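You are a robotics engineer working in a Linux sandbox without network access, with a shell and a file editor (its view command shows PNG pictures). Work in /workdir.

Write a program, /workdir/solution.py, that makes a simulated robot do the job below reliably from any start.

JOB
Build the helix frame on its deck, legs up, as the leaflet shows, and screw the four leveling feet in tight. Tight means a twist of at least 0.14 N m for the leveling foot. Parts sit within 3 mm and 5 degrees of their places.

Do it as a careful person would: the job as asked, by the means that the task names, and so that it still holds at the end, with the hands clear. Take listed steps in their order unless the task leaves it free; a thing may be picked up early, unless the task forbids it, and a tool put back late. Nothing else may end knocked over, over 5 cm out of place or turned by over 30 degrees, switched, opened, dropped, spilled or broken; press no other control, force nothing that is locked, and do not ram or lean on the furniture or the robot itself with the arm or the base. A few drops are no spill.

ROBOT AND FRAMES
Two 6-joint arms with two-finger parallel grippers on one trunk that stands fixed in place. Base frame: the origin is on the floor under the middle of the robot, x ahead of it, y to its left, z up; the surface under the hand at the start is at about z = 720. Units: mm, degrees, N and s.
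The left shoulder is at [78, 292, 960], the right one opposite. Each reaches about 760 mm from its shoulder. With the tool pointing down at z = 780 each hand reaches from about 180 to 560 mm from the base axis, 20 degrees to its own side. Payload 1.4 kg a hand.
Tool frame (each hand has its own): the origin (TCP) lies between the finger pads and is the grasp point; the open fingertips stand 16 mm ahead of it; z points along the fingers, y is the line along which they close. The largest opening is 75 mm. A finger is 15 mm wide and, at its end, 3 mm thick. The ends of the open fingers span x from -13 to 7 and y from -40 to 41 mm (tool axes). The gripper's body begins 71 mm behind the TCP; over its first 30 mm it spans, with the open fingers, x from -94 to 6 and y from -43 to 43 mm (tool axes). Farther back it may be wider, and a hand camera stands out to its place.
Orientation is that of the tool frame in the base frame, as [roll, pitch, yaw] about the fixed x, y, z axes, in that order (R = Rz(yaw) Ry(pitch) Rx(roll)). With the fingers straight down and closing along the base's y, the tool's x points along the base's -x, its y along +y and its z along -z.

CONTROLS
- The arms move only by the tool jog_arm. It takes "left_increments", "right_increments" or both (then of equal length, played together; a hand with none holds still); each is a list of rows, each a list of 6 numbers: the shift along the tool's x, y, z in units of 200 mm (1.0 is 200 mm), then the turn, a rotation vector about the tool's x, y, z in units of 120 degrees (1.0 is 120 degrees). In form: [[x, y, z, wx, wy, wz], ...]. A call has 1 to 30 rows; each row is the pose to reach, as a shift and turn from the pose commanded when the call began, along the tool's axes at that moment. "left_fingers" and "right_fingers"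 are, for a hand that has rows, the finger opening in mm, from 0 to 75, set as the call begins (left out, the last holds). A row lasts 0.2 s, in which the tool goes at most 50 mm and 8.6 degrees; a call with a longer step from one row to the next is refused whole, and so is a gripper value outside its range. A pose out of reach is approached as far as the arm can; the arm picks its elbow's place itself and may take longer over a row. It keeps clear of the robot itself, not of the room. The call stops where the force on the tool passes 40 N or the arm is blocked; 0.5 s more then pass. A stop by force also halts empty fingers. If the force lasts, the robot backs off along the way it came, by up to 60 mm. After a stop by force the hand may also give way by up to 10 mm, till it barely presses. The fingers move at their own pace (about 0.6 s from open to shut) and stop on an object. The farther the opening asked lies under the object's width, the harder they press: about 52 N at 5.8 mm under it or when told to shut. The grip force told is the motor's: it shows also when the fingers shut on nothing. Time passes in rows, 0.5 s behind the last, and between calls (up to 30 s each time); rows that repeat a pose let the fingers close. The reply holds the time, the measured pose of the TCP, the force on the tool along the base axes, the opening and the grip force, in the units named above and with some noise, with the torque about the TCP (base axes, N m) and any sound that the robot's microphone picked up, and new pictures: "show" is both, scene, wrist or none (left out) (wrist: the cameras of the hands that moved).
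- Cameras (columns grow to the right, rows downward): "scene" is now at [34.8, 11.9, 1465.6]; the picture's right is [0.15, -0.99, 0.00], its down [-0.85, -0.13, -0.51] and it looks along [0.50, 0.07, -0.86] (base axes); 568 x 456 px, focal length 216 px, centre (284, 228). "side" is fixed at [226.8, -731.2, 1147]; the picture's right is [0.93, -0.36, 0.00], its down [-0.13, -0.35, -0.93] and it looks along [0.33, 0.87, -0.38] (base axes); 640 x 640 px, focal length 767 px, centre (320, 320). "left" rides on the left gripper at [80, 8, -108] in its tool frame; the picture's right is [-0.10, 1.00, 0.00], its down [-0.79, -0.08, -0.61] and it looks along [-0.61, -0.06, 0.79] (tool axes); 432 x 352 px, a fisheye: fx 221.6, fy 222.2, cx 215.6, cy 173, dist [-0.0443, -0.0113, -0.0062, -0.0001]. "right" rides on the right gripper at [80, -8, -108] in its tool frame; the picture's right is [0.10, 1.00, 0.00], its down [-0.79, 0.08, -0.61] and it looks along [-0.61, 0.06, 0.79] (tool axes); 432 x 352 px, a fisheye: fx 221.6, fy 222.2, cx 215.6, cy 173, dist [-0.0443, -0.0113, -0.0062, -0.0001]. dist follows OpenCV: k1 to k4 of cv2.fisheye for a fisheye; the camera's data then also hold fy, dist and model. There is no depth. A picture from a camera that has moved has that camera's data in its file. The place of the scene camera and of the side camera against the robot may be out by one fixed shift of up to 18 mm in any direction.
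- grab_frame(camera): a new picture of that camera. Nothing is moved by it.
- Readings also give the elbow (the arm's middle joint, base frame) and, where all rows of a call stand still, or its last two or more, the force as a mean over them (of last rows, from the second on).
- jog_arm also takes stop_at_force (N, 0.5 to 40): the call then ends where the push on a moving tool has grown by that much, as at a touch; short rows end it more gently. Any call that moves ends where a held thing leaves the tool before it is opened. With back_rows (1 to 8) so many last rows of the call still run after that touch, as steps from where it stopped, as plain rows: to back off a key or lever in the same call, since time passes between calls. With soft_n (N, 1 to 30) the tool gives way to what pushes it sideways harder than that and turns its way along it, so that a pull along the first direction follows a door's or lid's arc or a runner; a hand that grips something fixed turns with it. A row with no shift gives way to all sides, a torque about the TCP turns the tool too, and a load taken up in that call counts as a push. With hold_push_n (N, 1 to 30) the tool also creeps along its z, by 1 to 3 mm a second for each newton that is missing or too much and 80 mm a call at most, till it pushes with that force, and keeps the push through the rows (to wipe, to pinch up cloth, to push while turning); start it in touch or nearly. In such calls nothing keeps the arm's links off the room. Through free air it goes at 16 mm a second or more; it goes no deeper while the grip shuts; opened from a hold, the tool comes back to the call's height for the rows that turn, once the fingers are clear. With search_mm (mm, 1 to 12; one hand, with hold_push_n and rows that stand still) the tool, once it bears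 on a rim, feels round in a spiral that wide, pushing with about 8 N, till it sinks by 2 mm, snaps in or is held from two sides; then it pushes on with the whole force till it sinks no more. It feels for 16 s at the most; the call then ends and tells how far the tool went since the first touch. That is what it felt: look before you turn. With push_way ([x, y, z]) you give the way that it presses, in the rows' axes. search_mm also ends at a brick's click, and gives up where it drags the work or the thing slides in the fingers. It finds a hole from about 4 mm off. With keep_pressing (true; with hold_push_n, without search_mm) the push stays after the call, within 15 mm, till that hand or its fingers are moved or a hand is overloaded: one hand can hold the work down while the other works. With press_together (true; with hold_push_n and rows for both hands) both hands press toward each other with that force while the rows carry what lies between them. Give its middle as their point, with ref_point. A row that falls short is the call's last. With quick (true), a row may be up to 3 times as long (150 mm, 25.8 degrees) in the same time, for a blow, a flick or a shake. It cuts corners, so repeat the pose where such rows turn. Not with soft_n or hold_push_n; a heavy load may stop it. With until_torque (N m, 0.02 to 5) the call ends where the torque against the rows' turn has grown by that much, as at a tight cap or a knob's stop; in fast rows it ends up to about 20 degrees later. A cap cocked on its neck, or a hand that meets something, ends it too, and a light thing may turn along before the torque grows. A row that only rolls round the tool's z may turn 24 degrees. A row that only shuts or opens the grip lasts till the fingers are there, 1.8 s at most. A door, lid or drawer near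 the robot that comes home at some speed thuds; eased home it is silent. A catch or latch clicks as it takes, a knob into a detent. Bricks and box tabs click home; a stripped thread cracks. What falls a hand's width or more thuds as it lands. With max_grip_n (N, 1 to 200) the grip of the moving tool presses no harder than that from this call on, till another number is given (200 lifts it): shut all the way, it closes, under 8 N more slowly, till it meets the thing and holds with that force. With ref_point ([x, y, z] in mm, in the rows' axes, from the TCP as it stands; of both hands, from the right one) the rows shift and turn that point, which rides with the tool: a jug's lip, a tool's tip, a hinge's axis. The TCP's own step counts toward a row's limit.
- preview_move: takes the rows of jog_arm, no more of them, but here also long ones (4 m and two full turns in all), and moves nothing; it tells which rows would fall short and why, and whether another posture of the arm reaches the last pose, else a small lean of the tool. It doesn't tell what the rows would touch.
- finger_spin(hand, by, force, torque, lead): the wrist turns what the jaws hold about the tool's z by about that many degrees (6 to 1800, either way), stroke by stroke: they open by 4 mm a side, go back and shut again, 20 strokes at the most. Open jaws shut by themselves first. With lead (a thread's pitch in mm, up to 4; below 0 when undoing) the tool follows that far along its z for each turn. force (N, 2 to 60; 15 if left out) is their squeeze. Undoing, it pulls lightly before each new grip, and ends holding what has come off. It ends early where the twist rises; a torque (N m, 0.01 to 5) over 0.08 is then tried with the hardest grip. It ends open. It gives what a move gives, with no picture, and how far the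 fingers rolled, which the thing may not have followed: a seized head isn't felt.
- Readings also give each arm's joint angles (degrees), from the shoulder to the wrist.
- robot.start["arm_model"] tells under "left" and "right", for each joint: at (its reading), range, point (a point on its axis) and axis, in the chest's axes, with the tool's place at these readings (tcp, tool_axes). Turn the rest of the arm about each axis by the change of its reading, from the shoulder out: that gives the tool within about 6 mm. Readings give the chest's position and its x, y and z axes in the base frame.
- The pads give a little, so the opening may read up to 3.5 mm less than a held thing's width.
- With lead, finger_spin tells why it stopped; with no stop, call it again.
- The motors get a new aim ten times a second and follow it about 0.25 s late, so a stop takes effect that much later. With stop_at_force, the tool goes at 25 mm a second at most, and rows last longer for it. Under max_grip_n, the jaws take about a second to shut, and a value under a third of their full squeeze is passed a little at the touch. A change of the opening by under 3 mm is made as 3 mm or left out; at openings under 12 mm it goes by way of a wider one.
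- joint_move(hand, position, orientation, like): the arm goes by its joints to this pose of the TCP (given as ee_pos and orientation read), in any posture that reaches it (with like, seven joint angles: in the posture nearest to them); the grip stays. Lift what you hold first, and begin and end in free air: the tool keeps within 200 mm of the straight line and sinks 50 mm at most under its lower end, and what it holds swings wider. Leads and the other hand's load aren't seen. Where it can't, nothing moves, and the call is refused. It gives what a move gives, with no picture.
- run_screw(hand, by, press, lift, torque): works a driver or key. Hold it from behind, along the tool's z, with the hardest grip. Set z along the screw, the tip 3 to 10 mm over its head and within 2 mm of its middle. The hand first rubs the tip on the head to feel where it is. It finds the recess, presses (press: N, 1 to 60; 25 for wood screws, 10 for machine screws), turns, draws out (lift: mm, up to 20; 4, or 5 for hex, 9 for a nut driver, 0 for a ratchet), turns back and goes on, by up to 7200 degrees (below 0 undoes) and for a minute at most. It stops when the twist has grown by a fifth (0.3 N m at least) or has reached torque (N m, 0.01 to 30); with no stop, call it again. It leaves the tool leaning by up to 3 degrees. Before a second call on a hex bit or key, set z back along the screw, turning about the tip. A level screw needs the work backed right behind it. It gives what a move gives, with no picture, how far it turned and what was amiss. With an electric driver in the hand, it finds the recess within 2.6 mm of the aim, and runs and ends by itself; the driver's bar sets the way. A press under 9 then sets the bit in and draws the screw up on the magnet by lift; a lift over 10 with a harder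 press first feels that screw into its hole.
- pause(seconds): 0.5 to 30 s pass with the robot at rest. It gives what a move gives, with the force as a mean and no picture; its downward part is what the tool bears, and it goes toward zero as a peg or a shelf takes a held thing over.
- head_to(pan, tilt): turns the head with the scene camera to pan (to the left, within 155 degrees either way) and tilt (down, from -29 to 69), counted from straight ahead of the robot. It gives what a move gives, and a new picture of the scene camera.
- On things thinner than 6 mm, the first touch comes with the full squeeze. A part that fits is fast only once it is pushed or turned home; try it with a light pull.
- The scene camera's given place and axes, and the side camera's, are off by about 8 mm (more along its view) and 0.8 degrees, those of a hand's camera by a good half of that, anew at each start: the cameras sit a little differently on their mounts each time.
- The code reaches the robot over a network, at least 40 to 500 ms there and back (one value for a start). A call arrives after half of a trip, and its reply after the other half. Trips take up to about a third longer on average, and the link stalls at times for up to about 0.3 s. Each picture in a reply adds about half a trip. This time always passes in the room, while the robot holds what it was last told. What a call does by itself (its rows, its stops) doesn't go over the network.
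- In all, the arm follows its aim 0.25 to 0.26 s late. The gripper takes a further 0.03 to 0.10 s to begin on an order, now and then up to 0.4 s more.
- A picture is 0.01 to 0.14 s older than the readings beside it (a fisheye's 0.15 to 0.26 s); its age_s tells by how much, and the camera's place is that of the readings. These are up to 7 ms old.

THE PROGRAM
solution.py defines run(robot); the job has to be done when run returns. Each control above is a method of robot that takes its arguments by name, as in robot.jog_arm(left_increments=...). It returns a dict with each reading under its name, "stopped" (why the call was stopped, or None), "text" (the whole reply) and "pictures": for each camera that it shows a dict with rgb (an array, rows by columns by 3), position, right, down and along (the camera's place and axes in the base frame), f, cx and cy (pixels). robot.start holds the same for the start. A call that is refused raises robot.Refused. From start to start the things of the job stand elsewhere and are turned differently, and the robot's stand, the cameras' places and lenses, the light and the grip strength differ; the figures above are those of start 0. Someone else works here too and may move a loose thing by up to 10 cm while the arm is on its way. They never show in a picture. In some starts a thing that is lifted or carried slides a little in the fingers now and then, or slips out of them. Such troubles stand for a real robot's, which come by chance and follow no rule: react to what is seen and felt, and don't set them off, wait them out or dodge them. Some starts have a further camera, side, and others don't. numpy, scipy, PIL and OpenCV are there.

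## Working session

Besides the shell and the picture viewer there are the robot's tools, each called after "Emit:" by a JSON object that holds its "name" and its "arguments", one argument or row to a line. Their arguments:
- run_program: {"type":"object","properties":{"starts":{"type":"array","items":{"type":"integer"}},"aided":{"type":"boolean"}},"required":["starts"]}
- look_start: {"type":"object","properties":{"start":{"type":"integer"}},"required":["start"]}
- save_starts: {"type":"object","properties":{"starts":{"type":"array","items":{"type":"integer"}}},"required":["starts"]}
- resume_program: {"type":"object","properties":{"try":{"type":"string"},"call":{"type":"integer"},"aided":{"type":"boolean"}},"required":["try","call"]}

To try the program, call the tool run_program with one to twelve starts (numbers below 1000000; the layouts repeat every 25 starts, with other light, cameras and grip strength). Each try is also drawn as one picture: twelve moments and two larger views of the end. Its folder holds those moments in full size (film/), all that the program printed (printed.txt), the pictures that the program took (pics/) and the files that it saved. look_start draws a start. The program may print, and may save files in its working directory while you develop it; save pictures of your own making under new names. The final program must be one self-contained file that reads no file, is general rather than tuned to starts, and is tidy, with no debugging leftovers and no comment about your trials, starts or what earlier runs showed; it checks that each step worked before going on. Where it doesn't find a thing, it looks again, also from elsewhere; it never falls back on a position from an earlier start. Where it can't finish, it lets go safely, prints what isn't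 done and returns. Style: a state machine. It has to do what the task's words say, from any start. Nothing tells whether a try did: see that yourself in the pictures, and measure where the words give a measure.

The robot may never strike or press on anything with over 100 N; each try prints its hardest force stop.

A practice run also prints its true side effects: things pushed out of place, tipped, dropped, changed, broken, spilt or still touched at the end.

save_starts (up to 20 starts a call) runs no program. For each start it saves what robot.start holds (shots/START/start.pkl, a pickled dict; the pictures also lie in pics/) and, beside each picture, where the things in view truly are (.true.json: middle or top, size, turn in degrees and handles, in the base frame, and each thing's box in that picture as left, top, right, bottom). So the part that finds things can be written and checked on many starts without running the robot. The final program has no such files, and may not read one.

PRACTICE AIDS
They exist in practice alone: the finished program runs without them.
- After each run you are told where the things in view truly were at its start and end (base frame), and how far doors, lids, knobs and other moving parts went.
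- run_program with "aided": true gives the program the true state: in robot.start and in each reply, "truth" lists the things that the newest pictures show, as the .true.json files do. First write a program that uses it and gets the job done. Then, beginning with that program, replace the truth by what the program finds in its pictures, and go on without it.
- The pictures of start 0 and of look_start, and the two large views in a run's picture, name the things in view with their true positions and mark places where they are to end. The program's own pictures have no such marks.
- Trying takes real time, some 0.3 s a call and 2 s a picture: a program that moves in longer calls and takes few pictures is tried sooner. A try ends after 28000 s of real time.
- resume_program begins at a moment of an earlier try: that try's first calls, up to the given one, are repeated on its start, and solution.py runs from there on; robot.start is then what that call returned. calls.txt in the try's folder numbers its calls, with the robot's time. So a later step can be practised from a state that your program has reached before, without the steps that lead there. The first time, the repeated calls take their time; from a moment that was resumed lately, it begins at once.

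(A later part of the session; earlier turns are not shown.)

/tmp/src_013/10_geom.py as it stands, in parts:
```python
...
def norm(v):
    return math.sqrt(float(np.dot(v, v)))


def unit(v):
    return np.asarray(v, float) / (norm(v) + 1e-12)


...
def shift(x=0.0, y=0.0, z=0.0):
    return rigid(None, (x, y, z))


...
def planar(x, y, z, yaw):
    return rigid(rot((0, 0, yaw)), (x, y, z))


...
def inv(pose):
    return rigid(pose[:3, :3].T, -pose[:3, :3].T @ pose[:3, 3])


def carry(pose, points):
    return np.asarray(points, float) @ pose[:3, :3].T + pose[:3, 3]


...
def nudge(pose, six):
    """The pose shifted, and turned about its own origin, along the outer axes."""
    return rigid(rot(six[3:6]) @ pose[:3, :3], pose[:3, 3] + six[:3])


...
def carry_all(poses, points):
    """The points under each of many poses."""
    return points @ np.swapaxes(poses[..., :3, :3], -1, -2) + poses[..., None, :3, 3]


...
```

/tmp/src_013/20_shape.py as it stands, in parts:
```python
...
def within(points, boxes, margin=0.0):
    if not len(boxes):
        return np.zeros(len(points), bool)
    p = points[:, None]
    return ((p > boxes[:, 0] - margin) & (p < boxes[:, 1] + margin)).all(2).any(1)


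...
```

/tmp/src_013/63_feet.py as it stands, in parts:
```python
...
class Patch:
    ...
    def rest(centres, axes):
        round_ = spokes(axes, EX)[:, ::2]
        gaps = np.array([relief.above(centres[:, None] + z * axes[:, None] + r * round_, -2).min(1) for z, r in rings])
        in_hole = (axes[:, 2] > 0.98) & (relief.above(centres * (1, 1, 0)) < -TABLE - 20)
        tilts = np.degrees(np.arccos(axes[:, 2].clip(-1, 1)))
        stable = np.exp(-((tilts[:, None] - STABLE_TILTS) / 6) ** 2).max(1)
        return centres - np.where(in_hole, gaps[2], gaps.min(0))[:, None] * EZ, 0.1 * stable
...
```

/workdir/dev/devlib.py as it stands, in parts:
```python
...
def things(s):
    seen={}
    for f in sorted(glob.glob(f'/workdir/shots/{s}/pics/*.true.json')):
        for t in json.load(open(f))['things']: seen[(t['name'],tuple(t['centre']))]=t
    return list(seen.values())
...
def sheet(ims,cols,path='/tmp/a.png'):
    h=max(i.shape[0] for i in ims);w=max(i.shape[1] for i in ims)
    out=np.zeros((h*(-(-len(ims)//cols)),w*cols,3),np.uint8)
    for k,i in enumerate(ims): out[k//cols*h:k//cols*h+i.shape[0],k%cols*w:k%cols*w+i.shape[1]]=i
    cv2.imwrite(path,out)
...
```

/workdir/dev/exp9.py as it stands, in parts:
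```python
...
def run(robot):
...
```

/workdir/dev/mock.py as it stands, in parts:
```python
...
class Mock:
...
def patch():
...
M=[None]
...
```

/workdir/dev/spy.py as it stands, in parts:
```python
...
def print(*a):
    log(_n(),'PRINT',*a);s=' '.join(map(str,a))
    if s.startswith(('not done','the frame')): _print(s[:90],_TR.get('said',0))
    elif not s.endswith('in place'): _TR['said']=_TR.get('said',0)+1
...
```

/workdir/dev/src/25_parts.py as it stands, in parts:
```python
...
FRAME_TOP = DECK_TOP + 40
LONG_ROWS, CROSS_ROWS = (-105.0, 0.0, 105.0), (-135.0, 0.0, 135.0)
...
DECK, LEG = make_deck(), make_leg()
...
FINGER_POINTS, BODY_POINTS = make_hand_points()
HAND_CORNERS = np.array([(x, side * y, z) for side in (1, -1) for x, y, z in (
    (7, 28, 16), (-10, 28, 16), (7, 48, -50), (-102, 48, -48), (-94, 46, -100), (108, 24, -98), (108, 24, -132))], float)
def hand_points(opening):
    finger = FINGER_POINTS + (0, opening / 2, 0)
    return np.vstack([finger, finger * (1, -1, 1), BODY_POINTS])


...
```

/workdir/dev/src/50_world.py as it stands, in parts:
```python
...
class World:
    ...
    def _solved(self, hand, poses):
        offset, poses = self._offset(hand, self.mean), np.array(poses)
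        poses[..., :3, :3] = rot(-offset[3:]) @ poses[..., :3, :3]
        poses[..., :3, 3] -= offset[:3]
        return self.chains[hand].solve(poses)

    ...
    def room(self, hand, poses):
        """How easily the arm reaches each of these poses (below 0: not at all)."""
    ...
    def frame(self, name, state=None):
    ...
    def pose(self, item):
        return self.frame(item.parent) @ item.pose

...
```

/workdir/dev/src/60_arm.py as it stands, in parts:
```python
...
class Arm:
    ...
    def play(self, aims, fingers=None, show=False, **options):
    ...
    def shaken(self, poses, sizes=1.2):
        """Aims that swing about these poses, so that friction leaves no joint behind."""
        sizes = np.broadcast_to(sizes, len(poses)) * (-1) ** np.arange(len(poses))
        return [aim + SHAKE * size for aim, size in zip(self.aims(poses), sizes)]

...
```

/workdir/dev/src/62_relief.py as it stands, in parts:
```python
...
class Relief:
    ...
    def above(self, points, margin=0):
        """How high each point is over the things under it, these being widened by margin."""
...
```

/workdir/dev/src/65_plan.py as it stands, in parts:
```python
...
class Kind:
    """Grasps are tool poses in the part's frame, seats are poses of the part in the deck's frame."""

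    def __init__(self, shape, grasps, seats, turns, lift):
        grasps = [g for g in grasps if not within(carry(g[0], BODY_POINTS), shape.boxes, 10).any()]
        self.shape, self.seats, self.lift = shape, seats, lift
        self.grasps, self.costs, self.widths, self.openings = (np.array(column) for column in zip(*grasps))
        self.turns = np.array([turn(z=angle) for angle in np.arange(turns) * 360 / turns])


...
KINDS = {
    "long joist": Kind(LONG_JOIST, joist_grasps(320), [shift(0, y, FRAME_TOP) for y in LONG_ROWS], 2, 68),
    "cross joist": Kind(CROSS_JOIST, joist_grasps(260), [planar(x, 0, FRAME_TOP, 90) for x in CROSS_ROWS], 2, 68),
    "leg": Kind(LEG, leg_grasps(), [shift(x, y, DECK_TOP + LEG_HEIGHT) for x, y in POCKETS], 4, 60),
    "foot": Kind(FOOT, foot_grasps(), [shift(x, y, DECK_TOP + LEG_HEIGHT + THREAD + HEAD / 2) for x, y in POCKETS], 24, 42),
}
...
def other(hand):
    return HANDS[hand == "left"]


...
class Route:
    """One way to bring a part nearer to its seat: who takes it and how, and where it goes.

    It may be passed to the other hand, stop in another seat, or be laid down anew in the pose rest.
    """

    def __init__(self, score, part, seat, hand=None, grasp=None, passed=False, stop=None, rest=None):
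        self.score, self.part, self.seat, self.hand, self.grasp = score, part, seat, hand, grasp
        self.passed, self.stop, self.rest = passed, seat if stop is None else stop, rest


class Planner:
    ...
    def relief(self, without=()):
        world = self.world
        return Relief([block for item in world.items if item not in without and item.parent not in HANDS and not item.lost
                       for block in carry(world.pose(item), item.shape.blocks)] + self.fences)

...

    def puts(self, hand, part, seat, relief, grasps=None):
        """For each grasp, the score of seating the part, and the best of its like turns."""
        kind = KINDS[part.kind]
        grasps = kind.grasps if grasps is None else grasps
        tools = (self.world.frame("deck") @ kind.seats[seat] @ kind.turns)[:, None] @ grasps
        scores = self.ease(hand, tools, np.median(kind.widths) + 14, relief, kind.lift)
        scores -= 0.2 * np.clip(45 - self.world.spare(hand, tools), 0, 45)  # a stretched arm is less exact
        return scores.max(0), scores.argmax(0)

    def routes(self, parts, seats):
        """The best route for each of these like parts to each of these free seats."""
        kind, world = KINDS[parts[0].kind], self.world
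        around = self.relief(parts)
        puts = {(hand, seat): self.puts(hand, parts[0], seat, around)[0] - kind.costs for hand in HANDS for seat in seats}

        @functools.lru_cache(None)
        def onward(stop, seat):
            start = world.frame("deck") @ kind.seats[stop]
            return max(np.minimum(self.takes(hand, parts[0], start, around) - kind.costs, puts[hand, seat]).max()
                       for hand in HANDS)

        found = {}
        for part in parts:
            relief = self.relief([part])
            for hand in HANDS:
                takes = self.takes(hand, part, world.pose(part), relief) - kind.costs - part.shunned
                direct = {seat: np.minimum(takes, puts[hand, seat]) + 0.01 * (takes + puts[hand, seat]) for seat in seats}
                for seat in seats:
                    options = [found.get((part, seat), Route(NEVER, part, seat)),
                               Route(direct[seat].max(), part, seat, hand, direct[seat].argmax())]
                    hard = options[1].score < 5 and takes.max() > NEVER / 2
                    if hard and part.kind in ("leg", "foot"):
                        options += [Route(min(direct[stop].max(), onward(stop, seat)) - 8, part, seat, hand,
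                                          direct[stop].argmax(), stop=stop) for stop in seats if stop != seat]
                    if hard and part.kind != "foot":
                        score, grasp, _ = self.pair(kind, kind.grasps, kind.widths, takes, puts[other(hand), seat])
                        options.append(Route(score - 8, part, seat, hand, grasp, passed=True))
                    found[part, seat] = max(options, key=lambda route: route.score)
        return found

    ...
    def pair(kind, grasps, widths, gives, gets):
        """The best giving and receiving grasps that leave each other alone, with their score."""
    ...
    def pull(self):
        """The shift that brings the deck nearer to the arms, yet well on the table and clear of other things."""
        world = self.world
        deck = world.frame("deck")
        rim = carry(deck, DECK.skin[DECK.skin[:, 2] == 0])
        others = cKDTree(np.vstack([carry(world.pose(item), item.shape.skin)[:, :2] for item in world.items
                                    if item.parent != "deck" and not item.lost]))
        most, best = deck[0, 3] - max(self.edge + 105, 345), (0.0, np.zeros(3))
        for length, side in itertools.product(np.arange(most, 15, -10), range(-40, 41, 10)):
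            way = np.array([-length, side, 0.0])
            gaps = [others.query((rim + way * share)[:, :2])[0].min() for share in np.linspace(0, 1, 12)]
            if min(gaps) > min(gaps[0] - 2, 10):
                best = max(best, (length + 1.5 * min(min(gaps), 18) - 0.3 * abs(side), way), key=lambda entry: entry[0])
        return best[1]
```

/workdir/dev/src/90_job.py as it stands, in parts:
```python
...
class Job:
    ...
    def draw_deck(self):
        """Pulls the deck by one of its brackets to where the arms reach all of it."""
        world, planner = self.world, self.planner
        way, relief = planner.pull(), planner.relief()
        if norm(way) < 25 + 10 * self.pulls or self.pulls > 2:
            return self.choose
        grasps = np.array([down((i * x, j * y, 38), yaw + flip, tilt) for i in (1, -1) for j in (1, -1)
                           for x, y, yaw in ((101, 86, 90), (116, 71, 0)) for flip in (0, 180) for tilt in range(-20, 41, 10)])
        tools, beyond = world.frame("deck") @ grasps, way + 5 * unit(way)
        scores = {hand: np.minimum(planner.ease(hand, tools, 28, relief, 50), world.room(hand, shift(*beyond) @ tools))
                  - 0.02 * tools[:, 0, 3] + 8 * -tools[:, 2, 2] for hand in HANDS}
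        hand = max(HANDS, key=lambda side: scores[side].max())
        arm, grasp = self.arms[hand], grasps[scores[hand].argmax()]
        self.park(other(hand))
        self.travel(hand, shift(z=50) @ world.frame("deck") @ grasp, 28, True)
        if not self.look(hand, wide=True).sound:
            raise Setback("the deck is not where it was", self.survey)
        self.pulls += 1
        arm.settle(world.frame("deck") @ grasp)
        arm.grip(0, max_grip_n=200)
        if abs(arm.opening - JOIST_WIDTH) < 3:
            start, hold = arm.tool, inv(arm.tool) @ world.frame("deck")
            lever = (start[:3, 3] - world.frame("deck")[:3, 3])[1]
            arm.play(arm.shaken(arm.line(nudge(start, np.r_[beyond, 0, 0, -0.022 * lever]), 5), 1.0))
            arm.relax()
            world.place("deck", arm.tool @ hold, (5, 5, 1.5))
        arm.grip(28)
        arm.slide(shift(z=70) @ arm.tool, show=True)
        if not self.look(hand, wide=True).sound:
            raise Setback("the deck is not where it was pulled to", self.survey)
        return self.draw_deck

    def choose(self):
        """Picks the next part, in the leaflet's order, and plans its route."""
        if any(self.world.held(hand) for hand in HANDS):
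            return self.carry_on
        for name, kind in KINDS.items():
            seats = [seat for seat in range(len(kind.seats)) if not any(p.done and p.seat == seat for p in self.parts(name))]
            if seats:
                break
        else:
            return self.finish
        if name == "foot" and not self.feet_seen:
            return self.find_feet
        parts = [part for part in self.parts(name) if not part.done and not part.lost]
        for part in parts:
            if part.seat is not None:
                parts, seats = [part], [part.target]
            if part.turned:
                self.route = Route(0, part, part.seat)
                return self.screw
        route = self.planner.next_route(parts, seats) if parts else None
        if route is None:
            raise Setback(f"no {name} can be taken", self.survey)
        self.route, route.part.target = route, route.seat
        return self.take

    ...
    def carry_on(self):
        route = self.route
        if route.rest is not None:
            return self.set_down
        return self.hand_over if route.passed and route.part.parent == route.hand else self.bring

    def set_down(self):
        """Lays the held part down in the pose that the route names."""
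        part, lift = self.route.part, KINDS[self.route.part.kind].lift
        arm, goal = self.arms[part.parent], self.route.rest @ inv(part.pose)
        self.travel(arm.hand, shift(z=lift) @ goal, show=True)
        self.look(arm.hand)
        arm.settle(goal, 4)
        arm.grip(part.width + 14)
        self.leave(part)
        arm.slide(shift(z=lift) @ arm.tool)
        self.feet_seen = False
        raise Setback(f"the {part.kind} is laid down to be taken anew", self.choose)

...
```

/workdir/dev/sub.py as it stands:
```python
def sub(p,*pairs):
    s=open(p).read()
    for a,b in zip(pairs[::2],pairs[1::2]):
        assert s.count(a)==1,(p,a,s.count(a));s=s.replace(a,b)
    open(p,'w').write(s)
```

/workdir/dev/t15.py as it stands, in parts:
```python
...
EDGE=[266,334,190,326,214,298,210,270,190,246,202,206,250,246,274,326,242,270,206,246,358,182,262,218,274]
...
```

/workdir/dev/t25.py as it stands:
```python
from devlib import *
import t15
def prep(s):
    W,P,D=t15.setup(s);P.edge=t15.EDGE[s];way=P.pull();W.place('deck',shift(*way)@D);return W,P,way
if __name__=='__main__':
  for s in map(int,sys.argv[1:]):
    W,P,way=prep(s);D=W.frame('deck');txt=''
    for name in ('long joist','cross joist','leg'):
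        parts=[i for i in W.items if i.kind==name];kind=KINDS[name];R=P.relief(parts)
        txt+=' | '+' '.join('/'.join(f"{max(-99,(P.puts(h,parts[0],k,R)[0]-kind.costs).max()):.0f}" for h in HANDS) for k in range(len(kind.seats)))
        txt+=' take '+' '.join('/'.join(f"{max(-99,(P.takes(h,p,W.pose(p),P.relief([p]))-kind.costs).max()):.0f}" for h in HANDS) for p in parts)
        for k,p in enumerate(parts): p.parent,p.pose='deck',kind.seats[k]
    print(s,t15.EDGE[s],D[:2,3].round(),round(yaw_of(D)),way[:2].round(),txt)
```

```bash
cd /workdir/dev && cat > t26.py <<'E'
from devlib import *
from t25 import prep
for s in (4,8):
    W,P,way=prep(s)
    for k,p in enumerate([i for i in W.items if i.kind=='long joist']): p.parent,p.pose='deck',KINDS['long joist'].seats[k]
    parts=[i for i in W.items if i.kind=='cross joist'];kind=KINDS['cross joist'];R=P.relief(parts)
    gets=P.puts('right',parts[0],2,R)[0]-kind.costs
    print('gets',np.unique(kind.grasps[gets>-500][:,0,3]))
    for p in parts:
        takes=P.takes('left',p,W.pose(p),P.relief([p]))-kind.costs
        print('takes',np.unique(kind.grasps[takes>-500][:,0,3]), P.pair(kind,kind.grasps,kind.widths,takes,gets))
    print({(parts.index(k[0]),k[1]):(round(r.score),r.hand,r.passed) for k,r in P.routes(parts,[0,1,2]).items()})
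E
python3 t26.py; python3 mock.py 4
```

```text
gets [-50. -40. -30. -20.  20.  30.  40.  50.]
takes [-110.  -70.  -60.  -50.  -40.  -30.  -20.  -10.    0.   10.   20.   30.   40.   50.   60.   70.  110.] (-1000.0, None, None)
takes [-110.  -70.  -60.  -50.  -40.  -30.  -20.  -10.    0.   10.   20.   30.   40.   50.   60.   70.  110.] (-1000.0, None, None)
takes [-110.  -70.  -60.  -50.  -40.  -30.  -20.  -10.    0.   10.   20.   30.   40.   50.   60.   70.  110.] (-1000.0, None, None)
{(0, 0): (16, 'left', False), (0, 1): (15, 'left', False), (0, 2): (-1000, None, False), (1, 0): (16, 'left', False), (1, 1): (15, 'left', False), (1, 2): (-1000, None, False), (2, 0): (16, 'left', False), (2, 1): (15, 'left', False), (2, 2): (-1000, None, False)}
gets [-50. -40. -30. -20.  20.  30.  40.  50.]
takes [-110.  -70.  -60.  -50.  -40.  -30.  -20.  -10.    0.   10.   20.   30.   40.   50.   60.   70.  110.] (-1000.0, None, None)
takes [-110.  -70.  -60.  -50.  -40.  -30.  -20.  -10.    0.   10.   20.   30.   40.   50.   60.   70.  110.] (-1000.0, None, None)
takes [-110.  -70.  -60.  -50.  -40.  -30.  -20.  -10.    0.   10.   20.   30.   40.   50.   60.   70.  110.] (-1000.0, None, None)
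{(0, 0): (16, 'left', False), (0, 1): (14, 'left', False), (0, 2): (-1000, None, False), (1, 0): (16, 'left', False), (1, 1): (14, 'left', False), (1, 2): (-1000, None, False), (2, 0): (16, 'left', False), (2, 1): (14, 'left', False), (2, 2): (-1000, None, False)}
4 t=614 calls=333 pics=263 cpu=7 lL12 lL14 lL16 cL15 cL16 {'draw_deck limit': 38} ['no cross joist can be taken', 'no cross joist can be taken', 'no cross joist can be taken', 'no cross joist can be taken']
```

```bash
cd /workdir/dev && cat >> t26.py <<'E'
def desc(g):
    z=g[:3,2];return (int(g[0,3]),int(round(np.degrees(np.arctan2(z[0],-z[2])))),int(np.sign(g[1,1])))
print([desc(g) for g in kind.grasps[gets>-500]])
print([desc(g) for g in kind.grasps[takes>-500]])
E
python3 t26.py | tail -2; diff <(sed -n '/def pair/,/return NEVER, None/p' /tmp/src_013/65_plan.py) <(sed -n '/def pair/,/return NEVER, None/p' src/65_plan.py)
```

```text
[(-50, -10, 1), (-50, 0, 1), (-40, 0, 1), (-40, 10, 1), (-40, 10, -1), (-40, 0, -1), (-40, -10, -1), (-40, -20, -1), (-40, -30, -1), (-30, 10, -1), (-30, 0, -1), (-30, -10, -1), (-30, -20, -1), (-30, -30, -1), (-20, 10, -1), (-20, 0, -1), (-20, -10, -1), (-20, -20, -1), (20, -10, 1), (20, 0, 1), (20, 10, 1), (20, 20, 1), (30, -10, 1), (30, 0, 1), (30, 10, 1), (30, 20, 1), (30, 30, 1), (40, -10, 1), (40, 0, 1), (40, 10, 1), (40, 20, 1), (40, 30, 1), (40, 0, -1), (40, -10, -1), (50, 10, -1), (50, 0, -1)]
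[(-110, -10, 1), (-70, -10, 1), (-70, 10, 1), (-60, -10, 1), (-60, 0, 1), (-60, 10, 1), (-50, -10, 1), (-50, 0, 1), (-50, 10, 1), (-50, 20, 1), (-40, -10, 1), (-40, 0, 1), (-40, 10, 1), (-40, 20, 1), (-40, 30, 1), (-30, -10, 1), (-30, 0, 1), (-30, 10, 1), (-30, 20, 1), (-30, 30, 1), (-30, 40, 1), (-20, -10, 1), (-20, 0, 1), (-20, 10, 1), (-20, 20, 1), (-20, 30, 1), (-20, 40, 1), (-10, -10, 1), (-10, 0, 1), (-10, 10, 1), (-10, 20, 1), (-10, 30, 1), (-10, 40, 1), (0, -10, 1), (0, 0, 1), (0, 10, 1), (0, 20, 1), (0, 30, 1), (10, -10, 1), (10, 0, 1), (10, 10, 1), (10, 20, 1), (10, 30, 1), (20, -10, 1), (20, 0, 1), (20, 10, 1), (20, 20, 1), (20, 30, 1), (30, -10, 1), (30, 0, 1), (30, 10, 1), (30, 20, 1), (30, 30, 1), (40, -10, 1), (40, 0, 1), (40, 10, 1), (40, 20, 1), (40, 30, 1), (50, -10, 1), (50, 0, 1), (50, 10, 1), (50, 20, 1), (50, 30, 1), (60, -10, 1), (60, 0, 1), (60, 10, 1), (60, 20, 1), (60, 30, 1), (70, -10, 1), (70, 10, 1), (70, 20, 1), (70, 30, 1), (110, 10, 1), (110, 20, 1), (110, 30, 1)]
```

```bash
cd /workdir/dev && cat >> t26.py <<'E'
G,H=kind.grasps[takes>-500],kind.grasps[gets>-500]
A=np.array([[cKDTree(carry(g,BODY_POINTS)).query(carry(h,BODY_POINTS))[0].min() for h in H] for g in G])
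B=np.array([[cKDTree(carry(g,hand_points(12))).query(carry(h,hand_points(38)))[0].min() for h in H] for g in G])
for at in np.argsort(-B,axis=None)[:25]:
    i,j=np.unravel_index(at,A.shape);print(desc(G[i]),desc(H[j]),A[i,j].round(),B[i,j].round(),takes[takes>-500][i].round(),gets[gets>-500][j].round())
E
python3 t26.py | tail -25
```

```text
(110, 20, 1) (-40, 10, -1) 15.0 15.0 8.0 10.0
(70, -10, 1) (-50, 0, 1) 13.0 13.0 9.0 12.0
(70, -10, 1) (40, 0, -1) 10.0 10.0 9.0 11.0
(0, -10, 1) (-30, 0, -1) 10.0 10.0 15.0 16.0
(-10, -10, 1) (-40, 0, -1) 10.0 10.0 15.0 13.0
(10, -10, 1) (-20, 0, -1) 10.0 10.0 15.0 14.0
(-10, 0, 1) (-40, 10, -1) 10.0 10.0 16.0 10.0
(10, 0, 1) (-20, 10, -1) 10.0 10.0 16.0 11.0
(0, 0, 1) (-30, 10, -1) 10.0 10.0 16.0 15.0
(10, -10, 1) (-40, 0, -1) 10.0 10.0 15.0 13.0
(20, 0, 1) (-30, 10, -1) 10.0 10.0 16.0 15.0
(10, 0, 1) (-40, 10, -1) 10.0 10.0 16.0 10.0
(30, -10, 1) (-20, 0, -1) 10.0 10.0 15.0 14.0
(20, -10, 1) (-30, 0, -1) 10.0 10.0 15.0 16.0
(30, 0, 1) (-20, 10, -1) 10.0 10.0 16.0 11.0
(70, -10, 1) (-40, 0, -1) 9.0 9.0 9.0 13.0
(50, -10, 1) (-20, 10, -1) 9.0 9.0 14.0 11.0
(40, -10, 1) (-30, 10, -1) 9.0 9.0 14.0 15.0
(30, -10, 1) (-40, 10, -1) 9.0 9.0 15.0 10.0
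(-40, 30, 1) (40, 0, 1) 9.0 9.0 5.0 13.0
(110, 10, 1) (-40, 10, -1) 9.0 9.0 7.0 10.0
(110, 20, 1) (-30, 10, -1) 10.0 9.0 8.0 15.0
(110, 10, 1) (-40, -10, -1) 9.0 9.0 7.0 12.0
(110, 10, 1) (-40, 0, 1) 11.0 8.0 7.0 11.0
(110, 10, 1) (-20, -10, -1) 8.0 8.0 7.0 11.0
```

```bash
cd /workdir/dev && cat > t27.py <<'E'
from devlib import *
from t25 import prep
def desc(g):
    z=g[:3,2];return (int(g[0,3]),int(round(np.degrees(np.arctan2(z[0],-z[2])))),int(np.sign(g[1,1])))
def why(W,h,T):
    q,sp=W._solved(h,T);ch=W.chains[h]
    hull=carry_all(T,HAND_CORNERS)[...,::2];off=np.linalg.norm(np.maximum(hull-TRUNK,0),axis=-1).min(-1)-44
    return np.c_[np.minimum(q-ch.limits[:,0],ch.limits[:,1]-q),sp/2,72-abs(q[:,4]-90),q[:,2]-ch.crook-12,off]
print('J1..J6 spare side elbow trunk')
for s,h,seat in ((4,'left',2),(7,'left',2),(8,'left',2),(2,'left',2),(2,'right',2),(13,'left',2)):
    W,P,way=prep(s)
    for k,p in enumerate([i for i in W.items if i.kind=='long joist']): p.parent,p.pose='deck',KINDS['long joist'].seats[k]
    parts=[i for i in W.items if i.kind=='cross joist'];kind=KINDS['cross joist'];R=P.relief(parts)
    T=((W.frame('deck')@kind.seats[seat]@kind.turns)[:,None]@kind.grasps).reshape(-1,4,4)
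    A=np.minimum(why(W,h,T),why(W,h,shift(z=68)@T)+3)
    pts=carry_all(T,hand_points(23));tips=hand_points(0)[:,2]>-25
    free=(R.above(pts[:,tips],2).min(1)>2)&(R.above(pts[:,~tips],6).min(1)>7)
    print(s,h,W.chains[h].limits.ravel() if s==4 else '')
    for i in np.argsort(-A.min(1)-100*free)[:3]: print('  ',free[i],desc(kind.grasps[i%len(kind.grasps)]),T[i,:3,3].round(),A[i].round())
    for i in np.argsort(-A.min(1))[:2]: print('  ',free[i],desc(kind.grasps[i%len(kind.grasps)]),T[i,:3,3].round(),A[i].round())
E
python3 t27.py
```

```text
J1..J6 spare side elbow trunk
4 left [-148.  173.  -88.  118.    2.  175.  -88.   88.    2.  178. -118.  118.]
   True (-30, -30, -1) [ 351. -196.  759.] [110.  44.  27.  29.  64.  69.   4.  48.   3.  16.]
   True (30, 30, 1) [ 351. -196.  759.] [110.  44.  27.  29.  64.  69.   4.  48.   3.  16.]
   True (30, -10, 1) [ 292. -186.  759.] [102.  54.  56.  29.  79.  -1.  19.  63.  32.   2.]
   False (-20, -30, -1) [ 341. -194.  759.] [109.  47.  35.  32.  64.  68.   7.  48.  12.   6.]
   False (20, 30, 1) [ 341. -194.  759.] [109.  47.  35.  32.  64.  68.   7.  48.  12.   6.]
7 left 
   True (30, -40, -1) [ 350. -180.  759.] [107.  50.  47.  38.  51.  56.  13.  35.  24.   7.]
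   True (-30, 40, 1) [ 350. -180.  759.] [107.  50.  47.  38.  51.  56.  13.  35.  24.   7.]
   True (-40, 10, -1) [ 340. -180.  759.] [106.  45.  32.  17.  79.   6.   6.  63.   9.  54.]
   False (-60, 30, -1) [ 320. -181.  759.] [99. 50. 58. 38. 59. 12. 21. 43. 34. 13.]
   False (60, -30, 1) [ 320. -181.  759.] [99. 50. 58. 38. 59. 12. 21. 43. 34. 13.]
8 left 
   True (-40, 10, -1) [ 305. -244.  759.] [101.  31.  12.   8.  78.  10. -17.  62. -12.  21.]
   True (40, -10, 1) [ 305. -244.  759.] [101.  31.  12.   8.  78.  10. -17.  62. -12.  21.]
   True (30, -10, 1) [ 315. -244.  759.] [102.  31.  12.   8.  79.   9. -18.  63. -12.  31.]
   False (-50, 20, -1) [ 295. -244.  759.] [ 97.  29.  12.  11.  69.  13.  -9.  53. -12.  -2.]
   False (-60, 20, -1) [ 285. -244.  759.] [ 96.  29.  12.  11.  69.  14.  -8.  53. -12. -12.]
2 left 
   True (-30, 10, -1) [211. -97. 759.] [101.  50.  48.  11.  85. 102.  14.  69.  24. -11.]
   True (30, -10, 1) [211. -97. 759.] [101.  50.  48.  11.  85. 102.  14.  69.  24. -11.]
   True (40, 10, 1) [ 211. -107.  759.] [103.  69.  82.  44.  85. 100.  46.  69.  58. -11.]
   False (110, 10, 1) [ 214. -177.  759.] [100.  53.  48.  28.  85. 103.  14.  69.  24.  -9.]
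   False (-110, -10, -1) [ 214. -177.  759.] [100.  53.  48.  28.  85. 103.  14.  69.  24.  -9.]
2 right 
   True (-50, 40, 1) [ 212. -117.  759.] [137.  80.  13.  69.  56.  69. 179.  40. 134.  -9.]
   True (50, -40, -1) [ 212. -117.  759.] [137.  80.  13.  69.  56.  69. 179.  40. 134.  -9.]
   True (40, -40, -1) [ 211. -107.  759.] [135.  82.  14.  68.  57.  71. 177.  41. 133.  -9.]
   False (110, -40, -1) [ 214. -177.  759.] [155.  76.  10.  67.  50.  48. 181.  34. 135.  -7.]
   False (-110, 40, 1) [ 214. -177.  759.] [155.  76.  10.  67.  50.  48. 181.  34. 135.  -7.]
13 left 
   True (-50, 40, 1) [224.  27. 759.] [124.  96.  29.  72.  59.  77. 147.  43. 119.   1.]
   True (50, -40, -1) [224.  27. 759.] [124.  96.  29.  72.  59.  77. 147.  43. 119.   1.]
   True (-40, 40, 1) [223.  17. 759.] [122.  95.  31.  72.  60.  78. 145.  44. 117.   0.]
   False (-110, 40, 1) [233.  87. 759.] [135.  91.  23.  76.  54.  65. 159.  38. 125.   9.]
   False (110, -40, -1) [233.  87. 759.] [135.  91.  23.  76.  54.  65. 159.  38. 125.   9.]
```

```bash
cd /workdir/dev && cat > t28.py <<'E'
from devlib import *
from t25 import prep
import t15
ims=[]
for s in map(int,sys.argv[1:]):
    W,P,way=prep(s);R=P.relief()
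    im=cv2.applyColorMap(np.clip((R.heights-720)*2.2,0,255).astype(np.uint8),cv2.COLORMAP_VIRIDIS)
    im[int((t15.EDGE[s]+100)/2)]=255
    im=im[100:450,130:720][::-1,::-1].copy();cv2.putText(im,f'{s} {way[:2]}',(10,20),0,.6,(0,0,255),2);ims.append(im)
sheet(ims,2)
E
python3 t28.py 17 5 16 23 4 8
```

```text
(no output)
```

View /tmp/a.png

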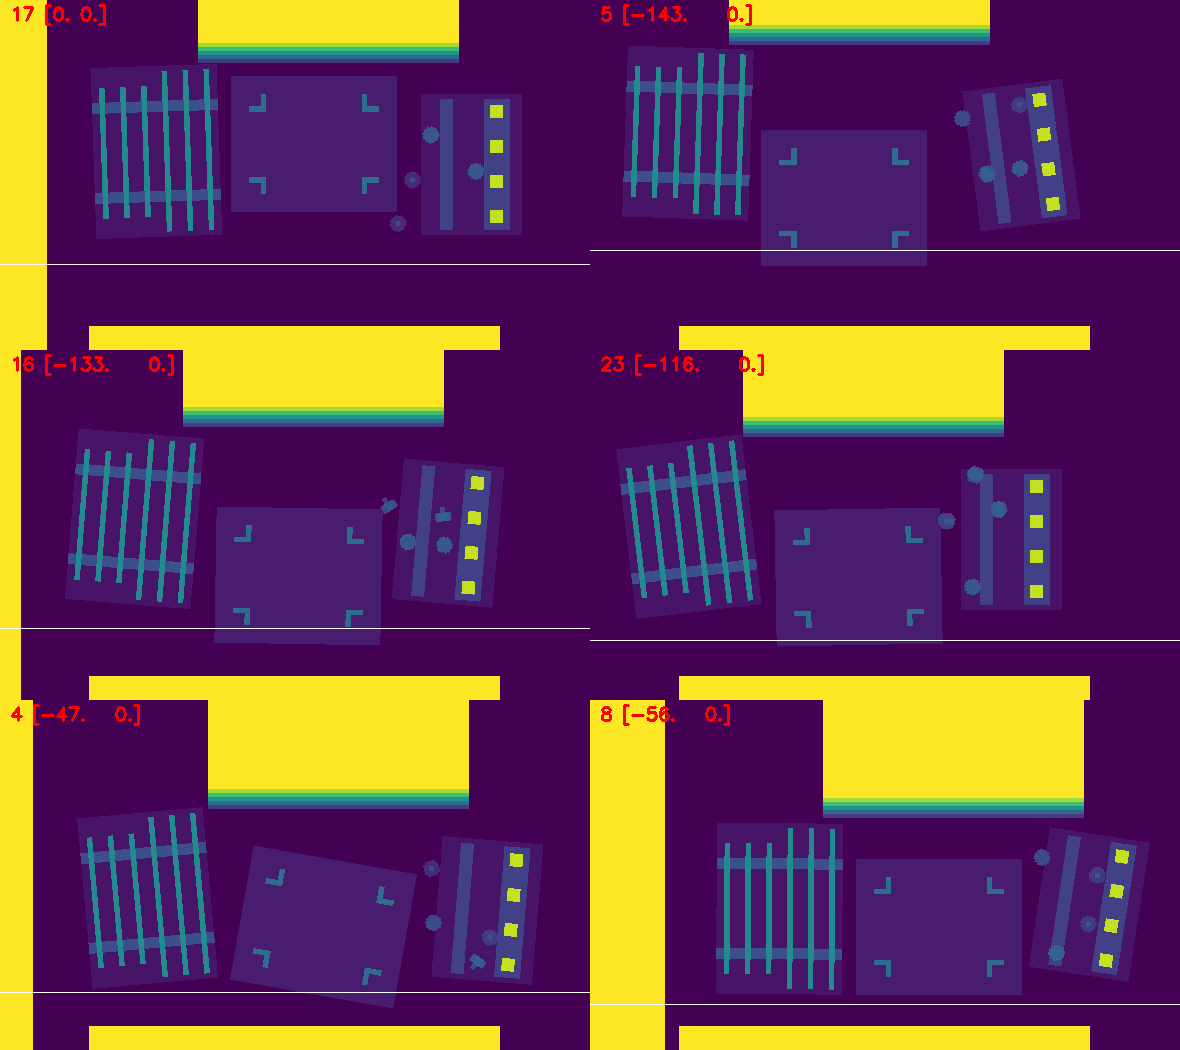

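```bash
cd /workdir/dev && cat > e1.py <<'E'
from sub import sub
sub('src/65_plan.py',
'''    """Grasps are tool poses in the part's frame, seats are poses of the part in the deck's frame."""

    def __init__(self, shape, grasps, seats, turns, lift):
        grasps = [g for g in grasps if not within(carry(g[0], BODY_POINTS), shape.boxes, 10).any()]
        self.shape, self.seats, self.lift = shape, seats, lift
''','''    """Grasps are tool poses in the part's frame. Seats, and stands for a while, are its poses in the deck's frame."""

    def __init__(self, shape, grasps, seats, turns, lift, stands=()):
        grasps = [g for g in grasps if not within(carry(g[0], BODY_POINTS), shape.boxes, 10).any()]
        self.shape, self.seats, self.lift, self.stands = shape, seats, lift, stands
''',
'''for y in LONG_ROWS], 2, 68),
''','''for y in LONG_ROWS], 2, 68,
                       [shift(0, y, FRAME_TOP + 7) for y in (-45, 45)]),
''',
'''for x in CROSS_ROWS], 2, 68),
''','''for x in CROSS_ROWS], 2, 68,
                        [planar(x, y, FRAME_TOP + 40, 90) for x in (-67, 67) for y in (-16, 16)]),
''',
'''    def puts(self, hand, part, seat, relief, grasps=None):
        """For each grasp, the score of seating the part, and the best of its like turns."""
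        kind = KINDS[part.kind]
        grasps = kind.grasps if grasps is None else grasps
        tools = (self.world.frame("deck") @ kind.seats[seat] @ kind.turns)[:, None] @ grasps
''','''    def puts(self, hand, part, seat, relief, grasps=None):
        """For each grasp, the score of putting the part in a seat or on a stand, and the best of its like turns."""
        kind = KINDS[part.kind]
        grasps = kind.grasps if grasps is None else grasps
        tools = (self.world.frame("deck") @ [*kind.seats, *kind.stands][seat] @ kind.turns)[:, None] @ grasps
''',
'''        puts = {(hand, seat): self.puts(hand, parts[0], seat, around)[0] - kind.costs for hand in HANDS for seat in seats}

        @functools.lru_cache(None)
        def onward(stop, seat):
            start = world.frame("deck") @ kind.seats[stop]
''','''        places = [*kind.seats, *kind.stands]
        stops = list(range(len(kind.seats), len(places))) or seats
        puts = {(hand, seat): self.puts(hand, parts[0], seat, around)[0] - kind.costs
                for hand in HANDS for seat in {*seats, *stops}}

        @functools.lru_cache(None)
        def onward(stop, seat):
            start = world.frame("deck") @ places[stop]
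''',
'''puts[hand, seat]) for seat in seats}
''','''puts[hand, seat])
                          for seat in {*seats, *stops}}
''',
'''                    if hard and part.kind in ("leg", "foot"):
                        options += [Route(min(direct[stop].max(), onward(stop, seat)) - 8, part, seat, hand,
                                          direct[stop].argmax(), stop=stop) for stop in seats if stop != seat]
                    if hard and part.kind != "foot":
                        score, grasp, _ = self.pair(kind, kind.grasps, kind.widths, takes, puts[other(hand), seat])
                        options.append(Route(score - 8, part, seat, hand, grasp, passed=True))
''','''                    if hard:
                        options += [Route(min(direct[stop].max(), onward(stop, seat)) - 8, part, seat, hand,
                                          direct[stop].argmax(), stop=stop) for stop in stops if stop != seat]
                    if hard and part.kind != "foot":
                        score, grasp, _ = self.pair(kind, kind.grasps, kind.widths, takes, puts[other(hand), seat])
                        options.append(Route(score - 10, part, seat, hand, grasp, passed=True))
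''',
'''    It may be passed to the other hand, stop in another seat, or be laid down anew in the pose rest.''',
'''    It may be passed to the other hand, stop in another seat or on a stand, or be laid down anew in the pose rest.''',
'''        """The shift that brings the deck nearer to the arms, yet well on the table and clear of other things."""
        world = self.world
        deck = world.frame("deck")
        rim = carry(deck, DECK.skin[DECK.skin[:, 2] == 0])
        others = cKDTree(np.vstack([carry(world.pose(item), item.shape.skin)[:, :2] for item in world.items
                                    if item.parent != "deck" and not item.lost]))
        most, best = deck[0, 3] - max(self.edge + 105, 345), (0.0, np.zeros(3))
        for length, side in itertools.product(np.arange(most, 15, -10), range(-40, 41, 10)):
            way = np.array([-length, side, 0.0])
            gaps = [others.query((rim + way * share)[:, :2])[0].min() for share in np.linspace(0, 1, 12)]
            if min(gaps) > min(gaps[0] - 2, 10):
                best = max(best, (length + 1.5 * min(min(gaps), 18) - 0.3 * abs(side), way), key=lambda entry: entry[0])
        return best[1]''','''        """The shift, first aside and then back, that brings the deck nearer yet leaves it well on the table."""
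        world = self.world
        deck = world.frame("deck")
        rim = carry(deck, DECK.skin[DECK.skin[:, 2] == 0])
        others = cKDTree(np.vstack([carry(world.pose(item), item.shape.skin)[:, :2] for item in world.items
                                    if item.parent != "deck" and not item.lost]))
        nearest = max(self.edge + 105, 245 + abs(deck[0, :2] * (135, 105)).max())
        best = (0.0, np.zeros(3))
        for length, side in itertools.product(np.arange(deck[0, 3] - nearest, 15, -10), range(-40, 41, 4)):
            gaps = [others.query((rim + (-back, side, 0))[:, :2])[0].min() for back in np.linspace(0, length, 12)]
            if min(gaps) > 2.5:
                best = max(best, (length + 3 * min(min(gaps), 14) - 0.6 * abs(side), np.array([-length, side, 0.0])),
                           key=lambda entry: entry[0])
        return best[1]''')
sub('src/90_job.py',
'''            arm.play(arm.shaken(arm.line(nudge(start, np.r_[beyond, 0, 0, -0.022 * lever]), 5), 1.0))
''','''            aside = shift(y=beyond[1]) @ start
            line = arm.line(aside, 4) + arm.line(nudge(start, np.r_[beyond, 0, 0, -0.022 * lever]), 5, aside)
            arm.play(arm.shaken(line, 1.0))
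''',
'''        tools, beyond = world.frame("deck") @ grasps, way + 5 * unit(way)
''','''        tools, beyond = world.frame("deck") @ grasps, way + np.clip(way / 2, -5, 5)
''',
'''        for part in parts:
            if part.seat is not None:
                parts, seats = [part], [part.target]
''','''        for part in parts:
            if part.seat is not None or part.parent == "deck" and part.target in seats:
                parts, seats = [part], [part.target]
''',
'''        if route.rest is not None:
            return self.set_down
''','''        if route.rest is not None:
            return self.set_down
        kind, part = KINDS[route.part.kind], route.part
        if route.stop >= len(kind.seats):
            like = self.planner.puts(part.parent, part, route.stop, self.planner.relief(), inv(part.pose)[None])[1][0]
            route.rest = shift(z=-1.5) @ self.world.frame("deck") @ kind.stands[route.stop - len(kind.seats)] @ kind.turns[like]
            return self.set_down
''',
'''        self.feet_seen = False
        raise''','''        self.feet_seen &= part.kind != "foot"
        raise''')
E
python3 e1.py && (python3 mock.py $(seq 0 12) > /tmp/m1.txt & python3 mock.py $(seq 13 24) > /tmp/m2.txt; wait; cat /tmp/m1.txt /tmp/m2.txt | cut -c1-420)
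```

```text
0 t=1252 calls=570 pics=287 cpu=16 lL16 lL16 lL16 cL15 cL15 cL15 gRr8 gL16 gR13 gR16 gR16 fL12 fR14 fR16 fR16 {'screw hand': -4} []
1 t=1235 calls=614 pics=401 cpu=117 lL5 lL14 lL16 cLr4 cR12 cL13 cL14 gR13 gR15 gR10 gR16 fR14 fR16 {'screw hand': -5} ['no foot can be taken', 'no foot can be taken', 'no foot can be taken', 'no foot can be taken']
2 t=1280 calls=591 pics=297 cpu=22 lR14 lL16 lL16 cLr6 cR14 cL15 cL16 gR13 gR16 gR16 gR16 fRt1 fR10 fR16 fR16 fR16 {'take hand': -5} []
3 t=1275 calls=586 pics=289 cpu=15 lR10 lL14 lL15 cLr7 cR15 cL13 cL15 gR8 gR13 gR16 gR16 fR10 fR12 fR16 fR16 {'screw hand': -5} []
4 t=1345 calls=602 pics=309 cpu=29 lL13 lL14 lL16 cLr8 cR16 cL15 cL16 gR13 gR16 gR16 gR16 fRt3 fRt1 fR3 fR11 fR12 fR16 {'draw_deck limit': 39, 'screw hand': -5} []
5 t=1503 calls=738 pics=466 cpu=37 lL16 lL16 lL16 cL15 cL15 cL15 gRr8 gL16 gR13 gR15 gR16 fRt0 fRt-0 fR10 fR15 fR16 {'screw hand': -5} ['no foot can be taken', 'no foot can be taken', 'no foot can be taken', 'no foot can be taken']
6 t=1199 calls=547 pics=275 cpu=17 lL13 lL16 lL16 cL12 cL16 cL16 gR10 gR15 gR16 gR16 fL14 fR15 fR16 fR16 {'screw hand': -4} []
7 t=1392 calls=689 pics=430 cpu=28 lL15 lL16 lL16 cLr7 cR16 cL15 cL15 gR13 gR16 gR16 gR16 fR12 fR14 fR14 {} ['no foot can be taken', 'no foot can be taken', 'no foot can be taken', 'no foot can be taken']
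8 t=1342 calls=606 pics=309 cpu=31 lL14 lR15 lL16 cLr8 cR16 cL14 cL16 gR15 gR16 gR16 gR16 fRt5 fRt3 fR11 fR12 fR13 fR16 {'take hand': -5} []
9 t=1294 calls=597 pics=299 cpu=24 lR14 lL15 lL16 cL12 cL14 cL15 gR13 gR16 gR16 gR16 fRt-2 fR9 fR16 fR16 fR16 {'screw hand': -4} []
10 t=1389 calls=692 pics=438 cpu=35 lR14 lL14 lL16 cL12 cL14 cL14 gR14 gR16 gR16 gR16 fRt3 fR9 fR14 fR15 {'screw hand': -5} ['no foot can be taken', 'no foot can be taken', 'no foot can be taken', 'no foot can be taken']
11 t=1240 calls=561 pics=281 cpu=17 lL14 lL14 lL16 cLr8 cR16 cL14 cL16 gR15 gR16 gR16 gR16 fR13 fR13 fR14 fR16 {'screw hand': -4} []
12 t=1207 calls=550 pics=275 cpu=17 lL16 lL16 lL16 cL12 cL15 cL15 gR10 gR13 gR16 gR16 fR14 fR14 fR16 fR16 {'screw hand': -4} []
13 t=1321 calls=605 pics=303 cpu=22 lL14 lL16 lL16 cLr6 cR14 cL13 cL15 gR11 gR16 gR16 gR16 fRt3 fR11 fR12 fR15 fR16 {'take hand': -5, 'screw hand': -6} []
14 t=1204 calls=548 pics=275 cpu=15 lL15 lL16 lL16 cL12 cL16 cL16 gR10 gR15 gR16 gR16 fR-2 fR11 fR16 fR16 {'screw hand': -4} []
15 t=1358 calls=628 pics=313 cpu=16 lL14 lL16 lL16 cLr4 cR12 cL14 cL15 gRr5 gL13 gR15 gR16 gR16 fR4 fR11 fR16 fR16 {'screw hand': -7} []
16 t=1393 calls=694 pics=438 cpu=31 lL12 lL16 lL16 cL14 cL16 cL16 gR10 gR15 gR16 gR16 fRt-2 fR12 fR13 fR16 {'take hand': -7, 'screw hand': -4} ['no foot can be taken', 'no foot can be taken', 'no foot can be taken', 'no foot can be taken']
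17 t=1337 calls=600 pics=309 cpu=31 lL15 lL16 lL16 cLr8 cR16 cL15 cL15 gR10 gR13 gR16 gR16 fRt-7 fRt-6 fR3 fR9 fR14 fR14 {'take hand': -7, 'screw hand': -4} []
18 t=1203 calls=548 pics=275 cpu=15 lL16 lL16 lL16 cL14 cL16 cL16 gR10 gR15 gR16 gR16 fR14 fL14 fR14 fR16 {'screw hand': -4} []
19 t=1222 calls=607 pics=399 cpu=31 lL15 lL16 lL16 cLr8 cR16 cL15 cL16 gR13 gR15 gR16 gR16 fR16 fR16 {'draw_deck limit': 45} ['no foot can be taken', 'no foot can be taken', 'no foot can be taken', 'no foot can be taken']
20 t=1322 calls=609 pics=303 cpu=16 lLr5 lR14 lL13 lL16 cLr7 cR15 cL13 cL14 gR13 gR15 gR10 gR16 fR12 fR13 fR15 fR16 {'screw hand': -5} []
21 t=1287 calls=592 pics=299 cpu=22 lR15 lL15 lL16 cLr6 cR14 cL14 cL14 gR13 gR16 gR16 gR16 fRt5 fR9 fR16 fR16 fR16 {'screw hand': -4} []
22 t=1382 calls=615 pics=315 cpu=30 lR14 lL15 lL16 cLr8 cR16 cLr8 cR16 cL15 gR13 gR15 gR16 gR16 fRt-1 fRt-1 fR1 fR10 fR11 fR16 {'take hand': -8} []
23 t=1396 calls=692 pics=438 cpu=39 lL12 lL16 lL16 cL15 cL16 cL16 gR9 gR13 gR16 gR16 fR12 fRt-7 fR9 fR12 {'screw hand': -4, 'take hand': -5} ['no foot can be taken', 'no foot can be taken', 'no foot can be taken', 'no foot can be taken']
24 t=1251 calls=564 pics=281 cpu=17 lR12 lL14 lL16 cL7 cLr8 cR16 cL15 gR13 gR15 gR16 gR16 fR14 fR14 fR14 fR16 {'draw_deck limit': 46, 'screw hand': -5} []
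```

```bash
cd /workdir/dev && cat > t29.py <<'E'
from mock import *
import mock
patch();ims=[]
class Stop(Exception): pass
for n in map(int,sys.argv[1:]):
    m=M[0]=Mock(n);m.txt=''
    def pr(*a):
        if 'can be taken' in str(a[0]): raise Stop
    G['print']=pr;m.job=J=Job(m)
    try: J.run();print(n,'ok');continue
    except Stop: pass
    W,P=J.world,J.planner;kind=KINDS['foot'];F=[f for f in J.parts('foot') if not f.done]
    seats=[s for s in range(4) if not any(f.done and f.seat==s for f in J.parts('foot'))]
    print(n,m.txt[-40:],'seats',seats,[ (W.frame('deck')@kind.seats[s])[:2,3].round() for s in seats])
    R=P.relief(F)
    print('  puts',{(h,s):round((P.puts(h,F[0],s,R)[0]-kind.costs).max()) for h in HANDS for s in seats})
    for f in F:
        p=W.pose(f);print('  foot',p[:3,3].round(),p[:3,2].round(2),f.seat,f.lost,{h:round((P.takes(h,f,p,P.relief([f]))-kind.costs).max()) for h in HANDS},{h:round(W.room(h,p@kind.grasps).max()) for h in HANDS})
    R=P.relief();im=cv2.applyColorMap(np.clip((R.heights-720)*2.2,0,255).astype(np.uint8),cv2.COLORMAP_VIRIDIS)
    im=cv2.resize(im[130:420,150:560][::-1,::-1],None,fx=1.4,fy=1.4);cv2.putText(im,f'{n}',(10,20),0,.6,(0,0,255),2);ims.append(im)
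    pickle.dump((W,P.edge,P.fences),open(f'/tmp/w{n}.pkl','wb')) if 0 else None
sheet(ims,3)
E
python3 t29.py 1 5 7 10 16 19 23
```

```text
1  cL13 cL14 gR13 gR15 gR10 gR16 fR14 fR16 seats [1, 3] [array([327.,   5.]), array([561., -22.])]
  puts {('left', 1): 16, ('left', 3): 13, ('right', 1): 16, ('right', 3): 13}
  foot [ 512. -272.  727.] [-0.  0. -1.] None False {'left': -1000, 'right': 16} {'left': 9, 'right': 65}
  foot [ 657. -409.  733.] [ 0.  0. -1.] None False {'left': -1000, 'right': 7} {'left': -82, 'right': 45}
5 gR13 gR15 gR16 fRt0 fRt-0 fR10 fR15 fR16 seats [1] [array([488., 189.])]
  puts {('left', 1): 16, ('right', 1): 10}
  foot [ 451. -205.  739.] [-0.57 -0.48  0.67] None False {'left': -1000, 'right': -1000} {'left': 46, 'right': 64}
7  cL15 gR13 gR16 gR16 gR16 fR12 fR14 fR14 seats [1] [array([443.,  86.])]
  puts {('left', 1): 16, ('right', 1): 14}
  foot [ 363. -282.  741.] [-0.73  0.04  0.68] None False {'left': -1000, 'right': -1000} {'left': 43, 'right': 59}
10 4 gR14 gR16 gR16 gR16 fRt3 fR9 fR14 fR15 seats [3] [array([471.,  -4.])]
  puts {('left', 3): 14, ('right', 3): 14}
  foot [ 484. -387.  739.] [0.5  0.55 0.67] None False {'left': -1000, 'right': -1000} {'left': -24, 'right': 70}
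16 gR10 gR15 gR16 gR16 fRt-2 fR12 fR13 fR16 seats [2] [array([438., 128.])]
  puts {('left', 2): 16, ('right', 2): 13}
  foot [ 465. -298.  741.] [-0.99 -0.09 -0.07] None False {'left': -1000, 'right': -1000} {'left': 17, 'right': 65}
19  cL15 cL16 gR13 gR15 gR16 gR16 fR16 fR16 seats [1, 2] [array([ 256., -164.]), array([433.,  72.])]
  puts {('left', 1): 14, ('left', 2): 16, ('right', 1): 16, ('right', 2): 14}
  foot [ 561. -343.  739.] [-0.63  0.39  0.67] None False {'left': -1000, 'right': -1000} {'left': -27, 'right': 64}
  foot [ 468. -340.  739.] [-0.7   0.25  0.67] None False {'left': -1000, 'right': -1000} {'left': -12, 'right': 67}
23 6 gR9 gR13 gR16 gR16 fR12 fRt-7 fR9 fR12 seats [0] [array([257., 189.])]
  puts {('left', 0): 16, ('right', 0): 14}
  foot [ 480. -228.  739.] [0.71 0.2  0.67] None False {'left': -1000, 'right': -1000} {'left': 35, 'right': 61}
```

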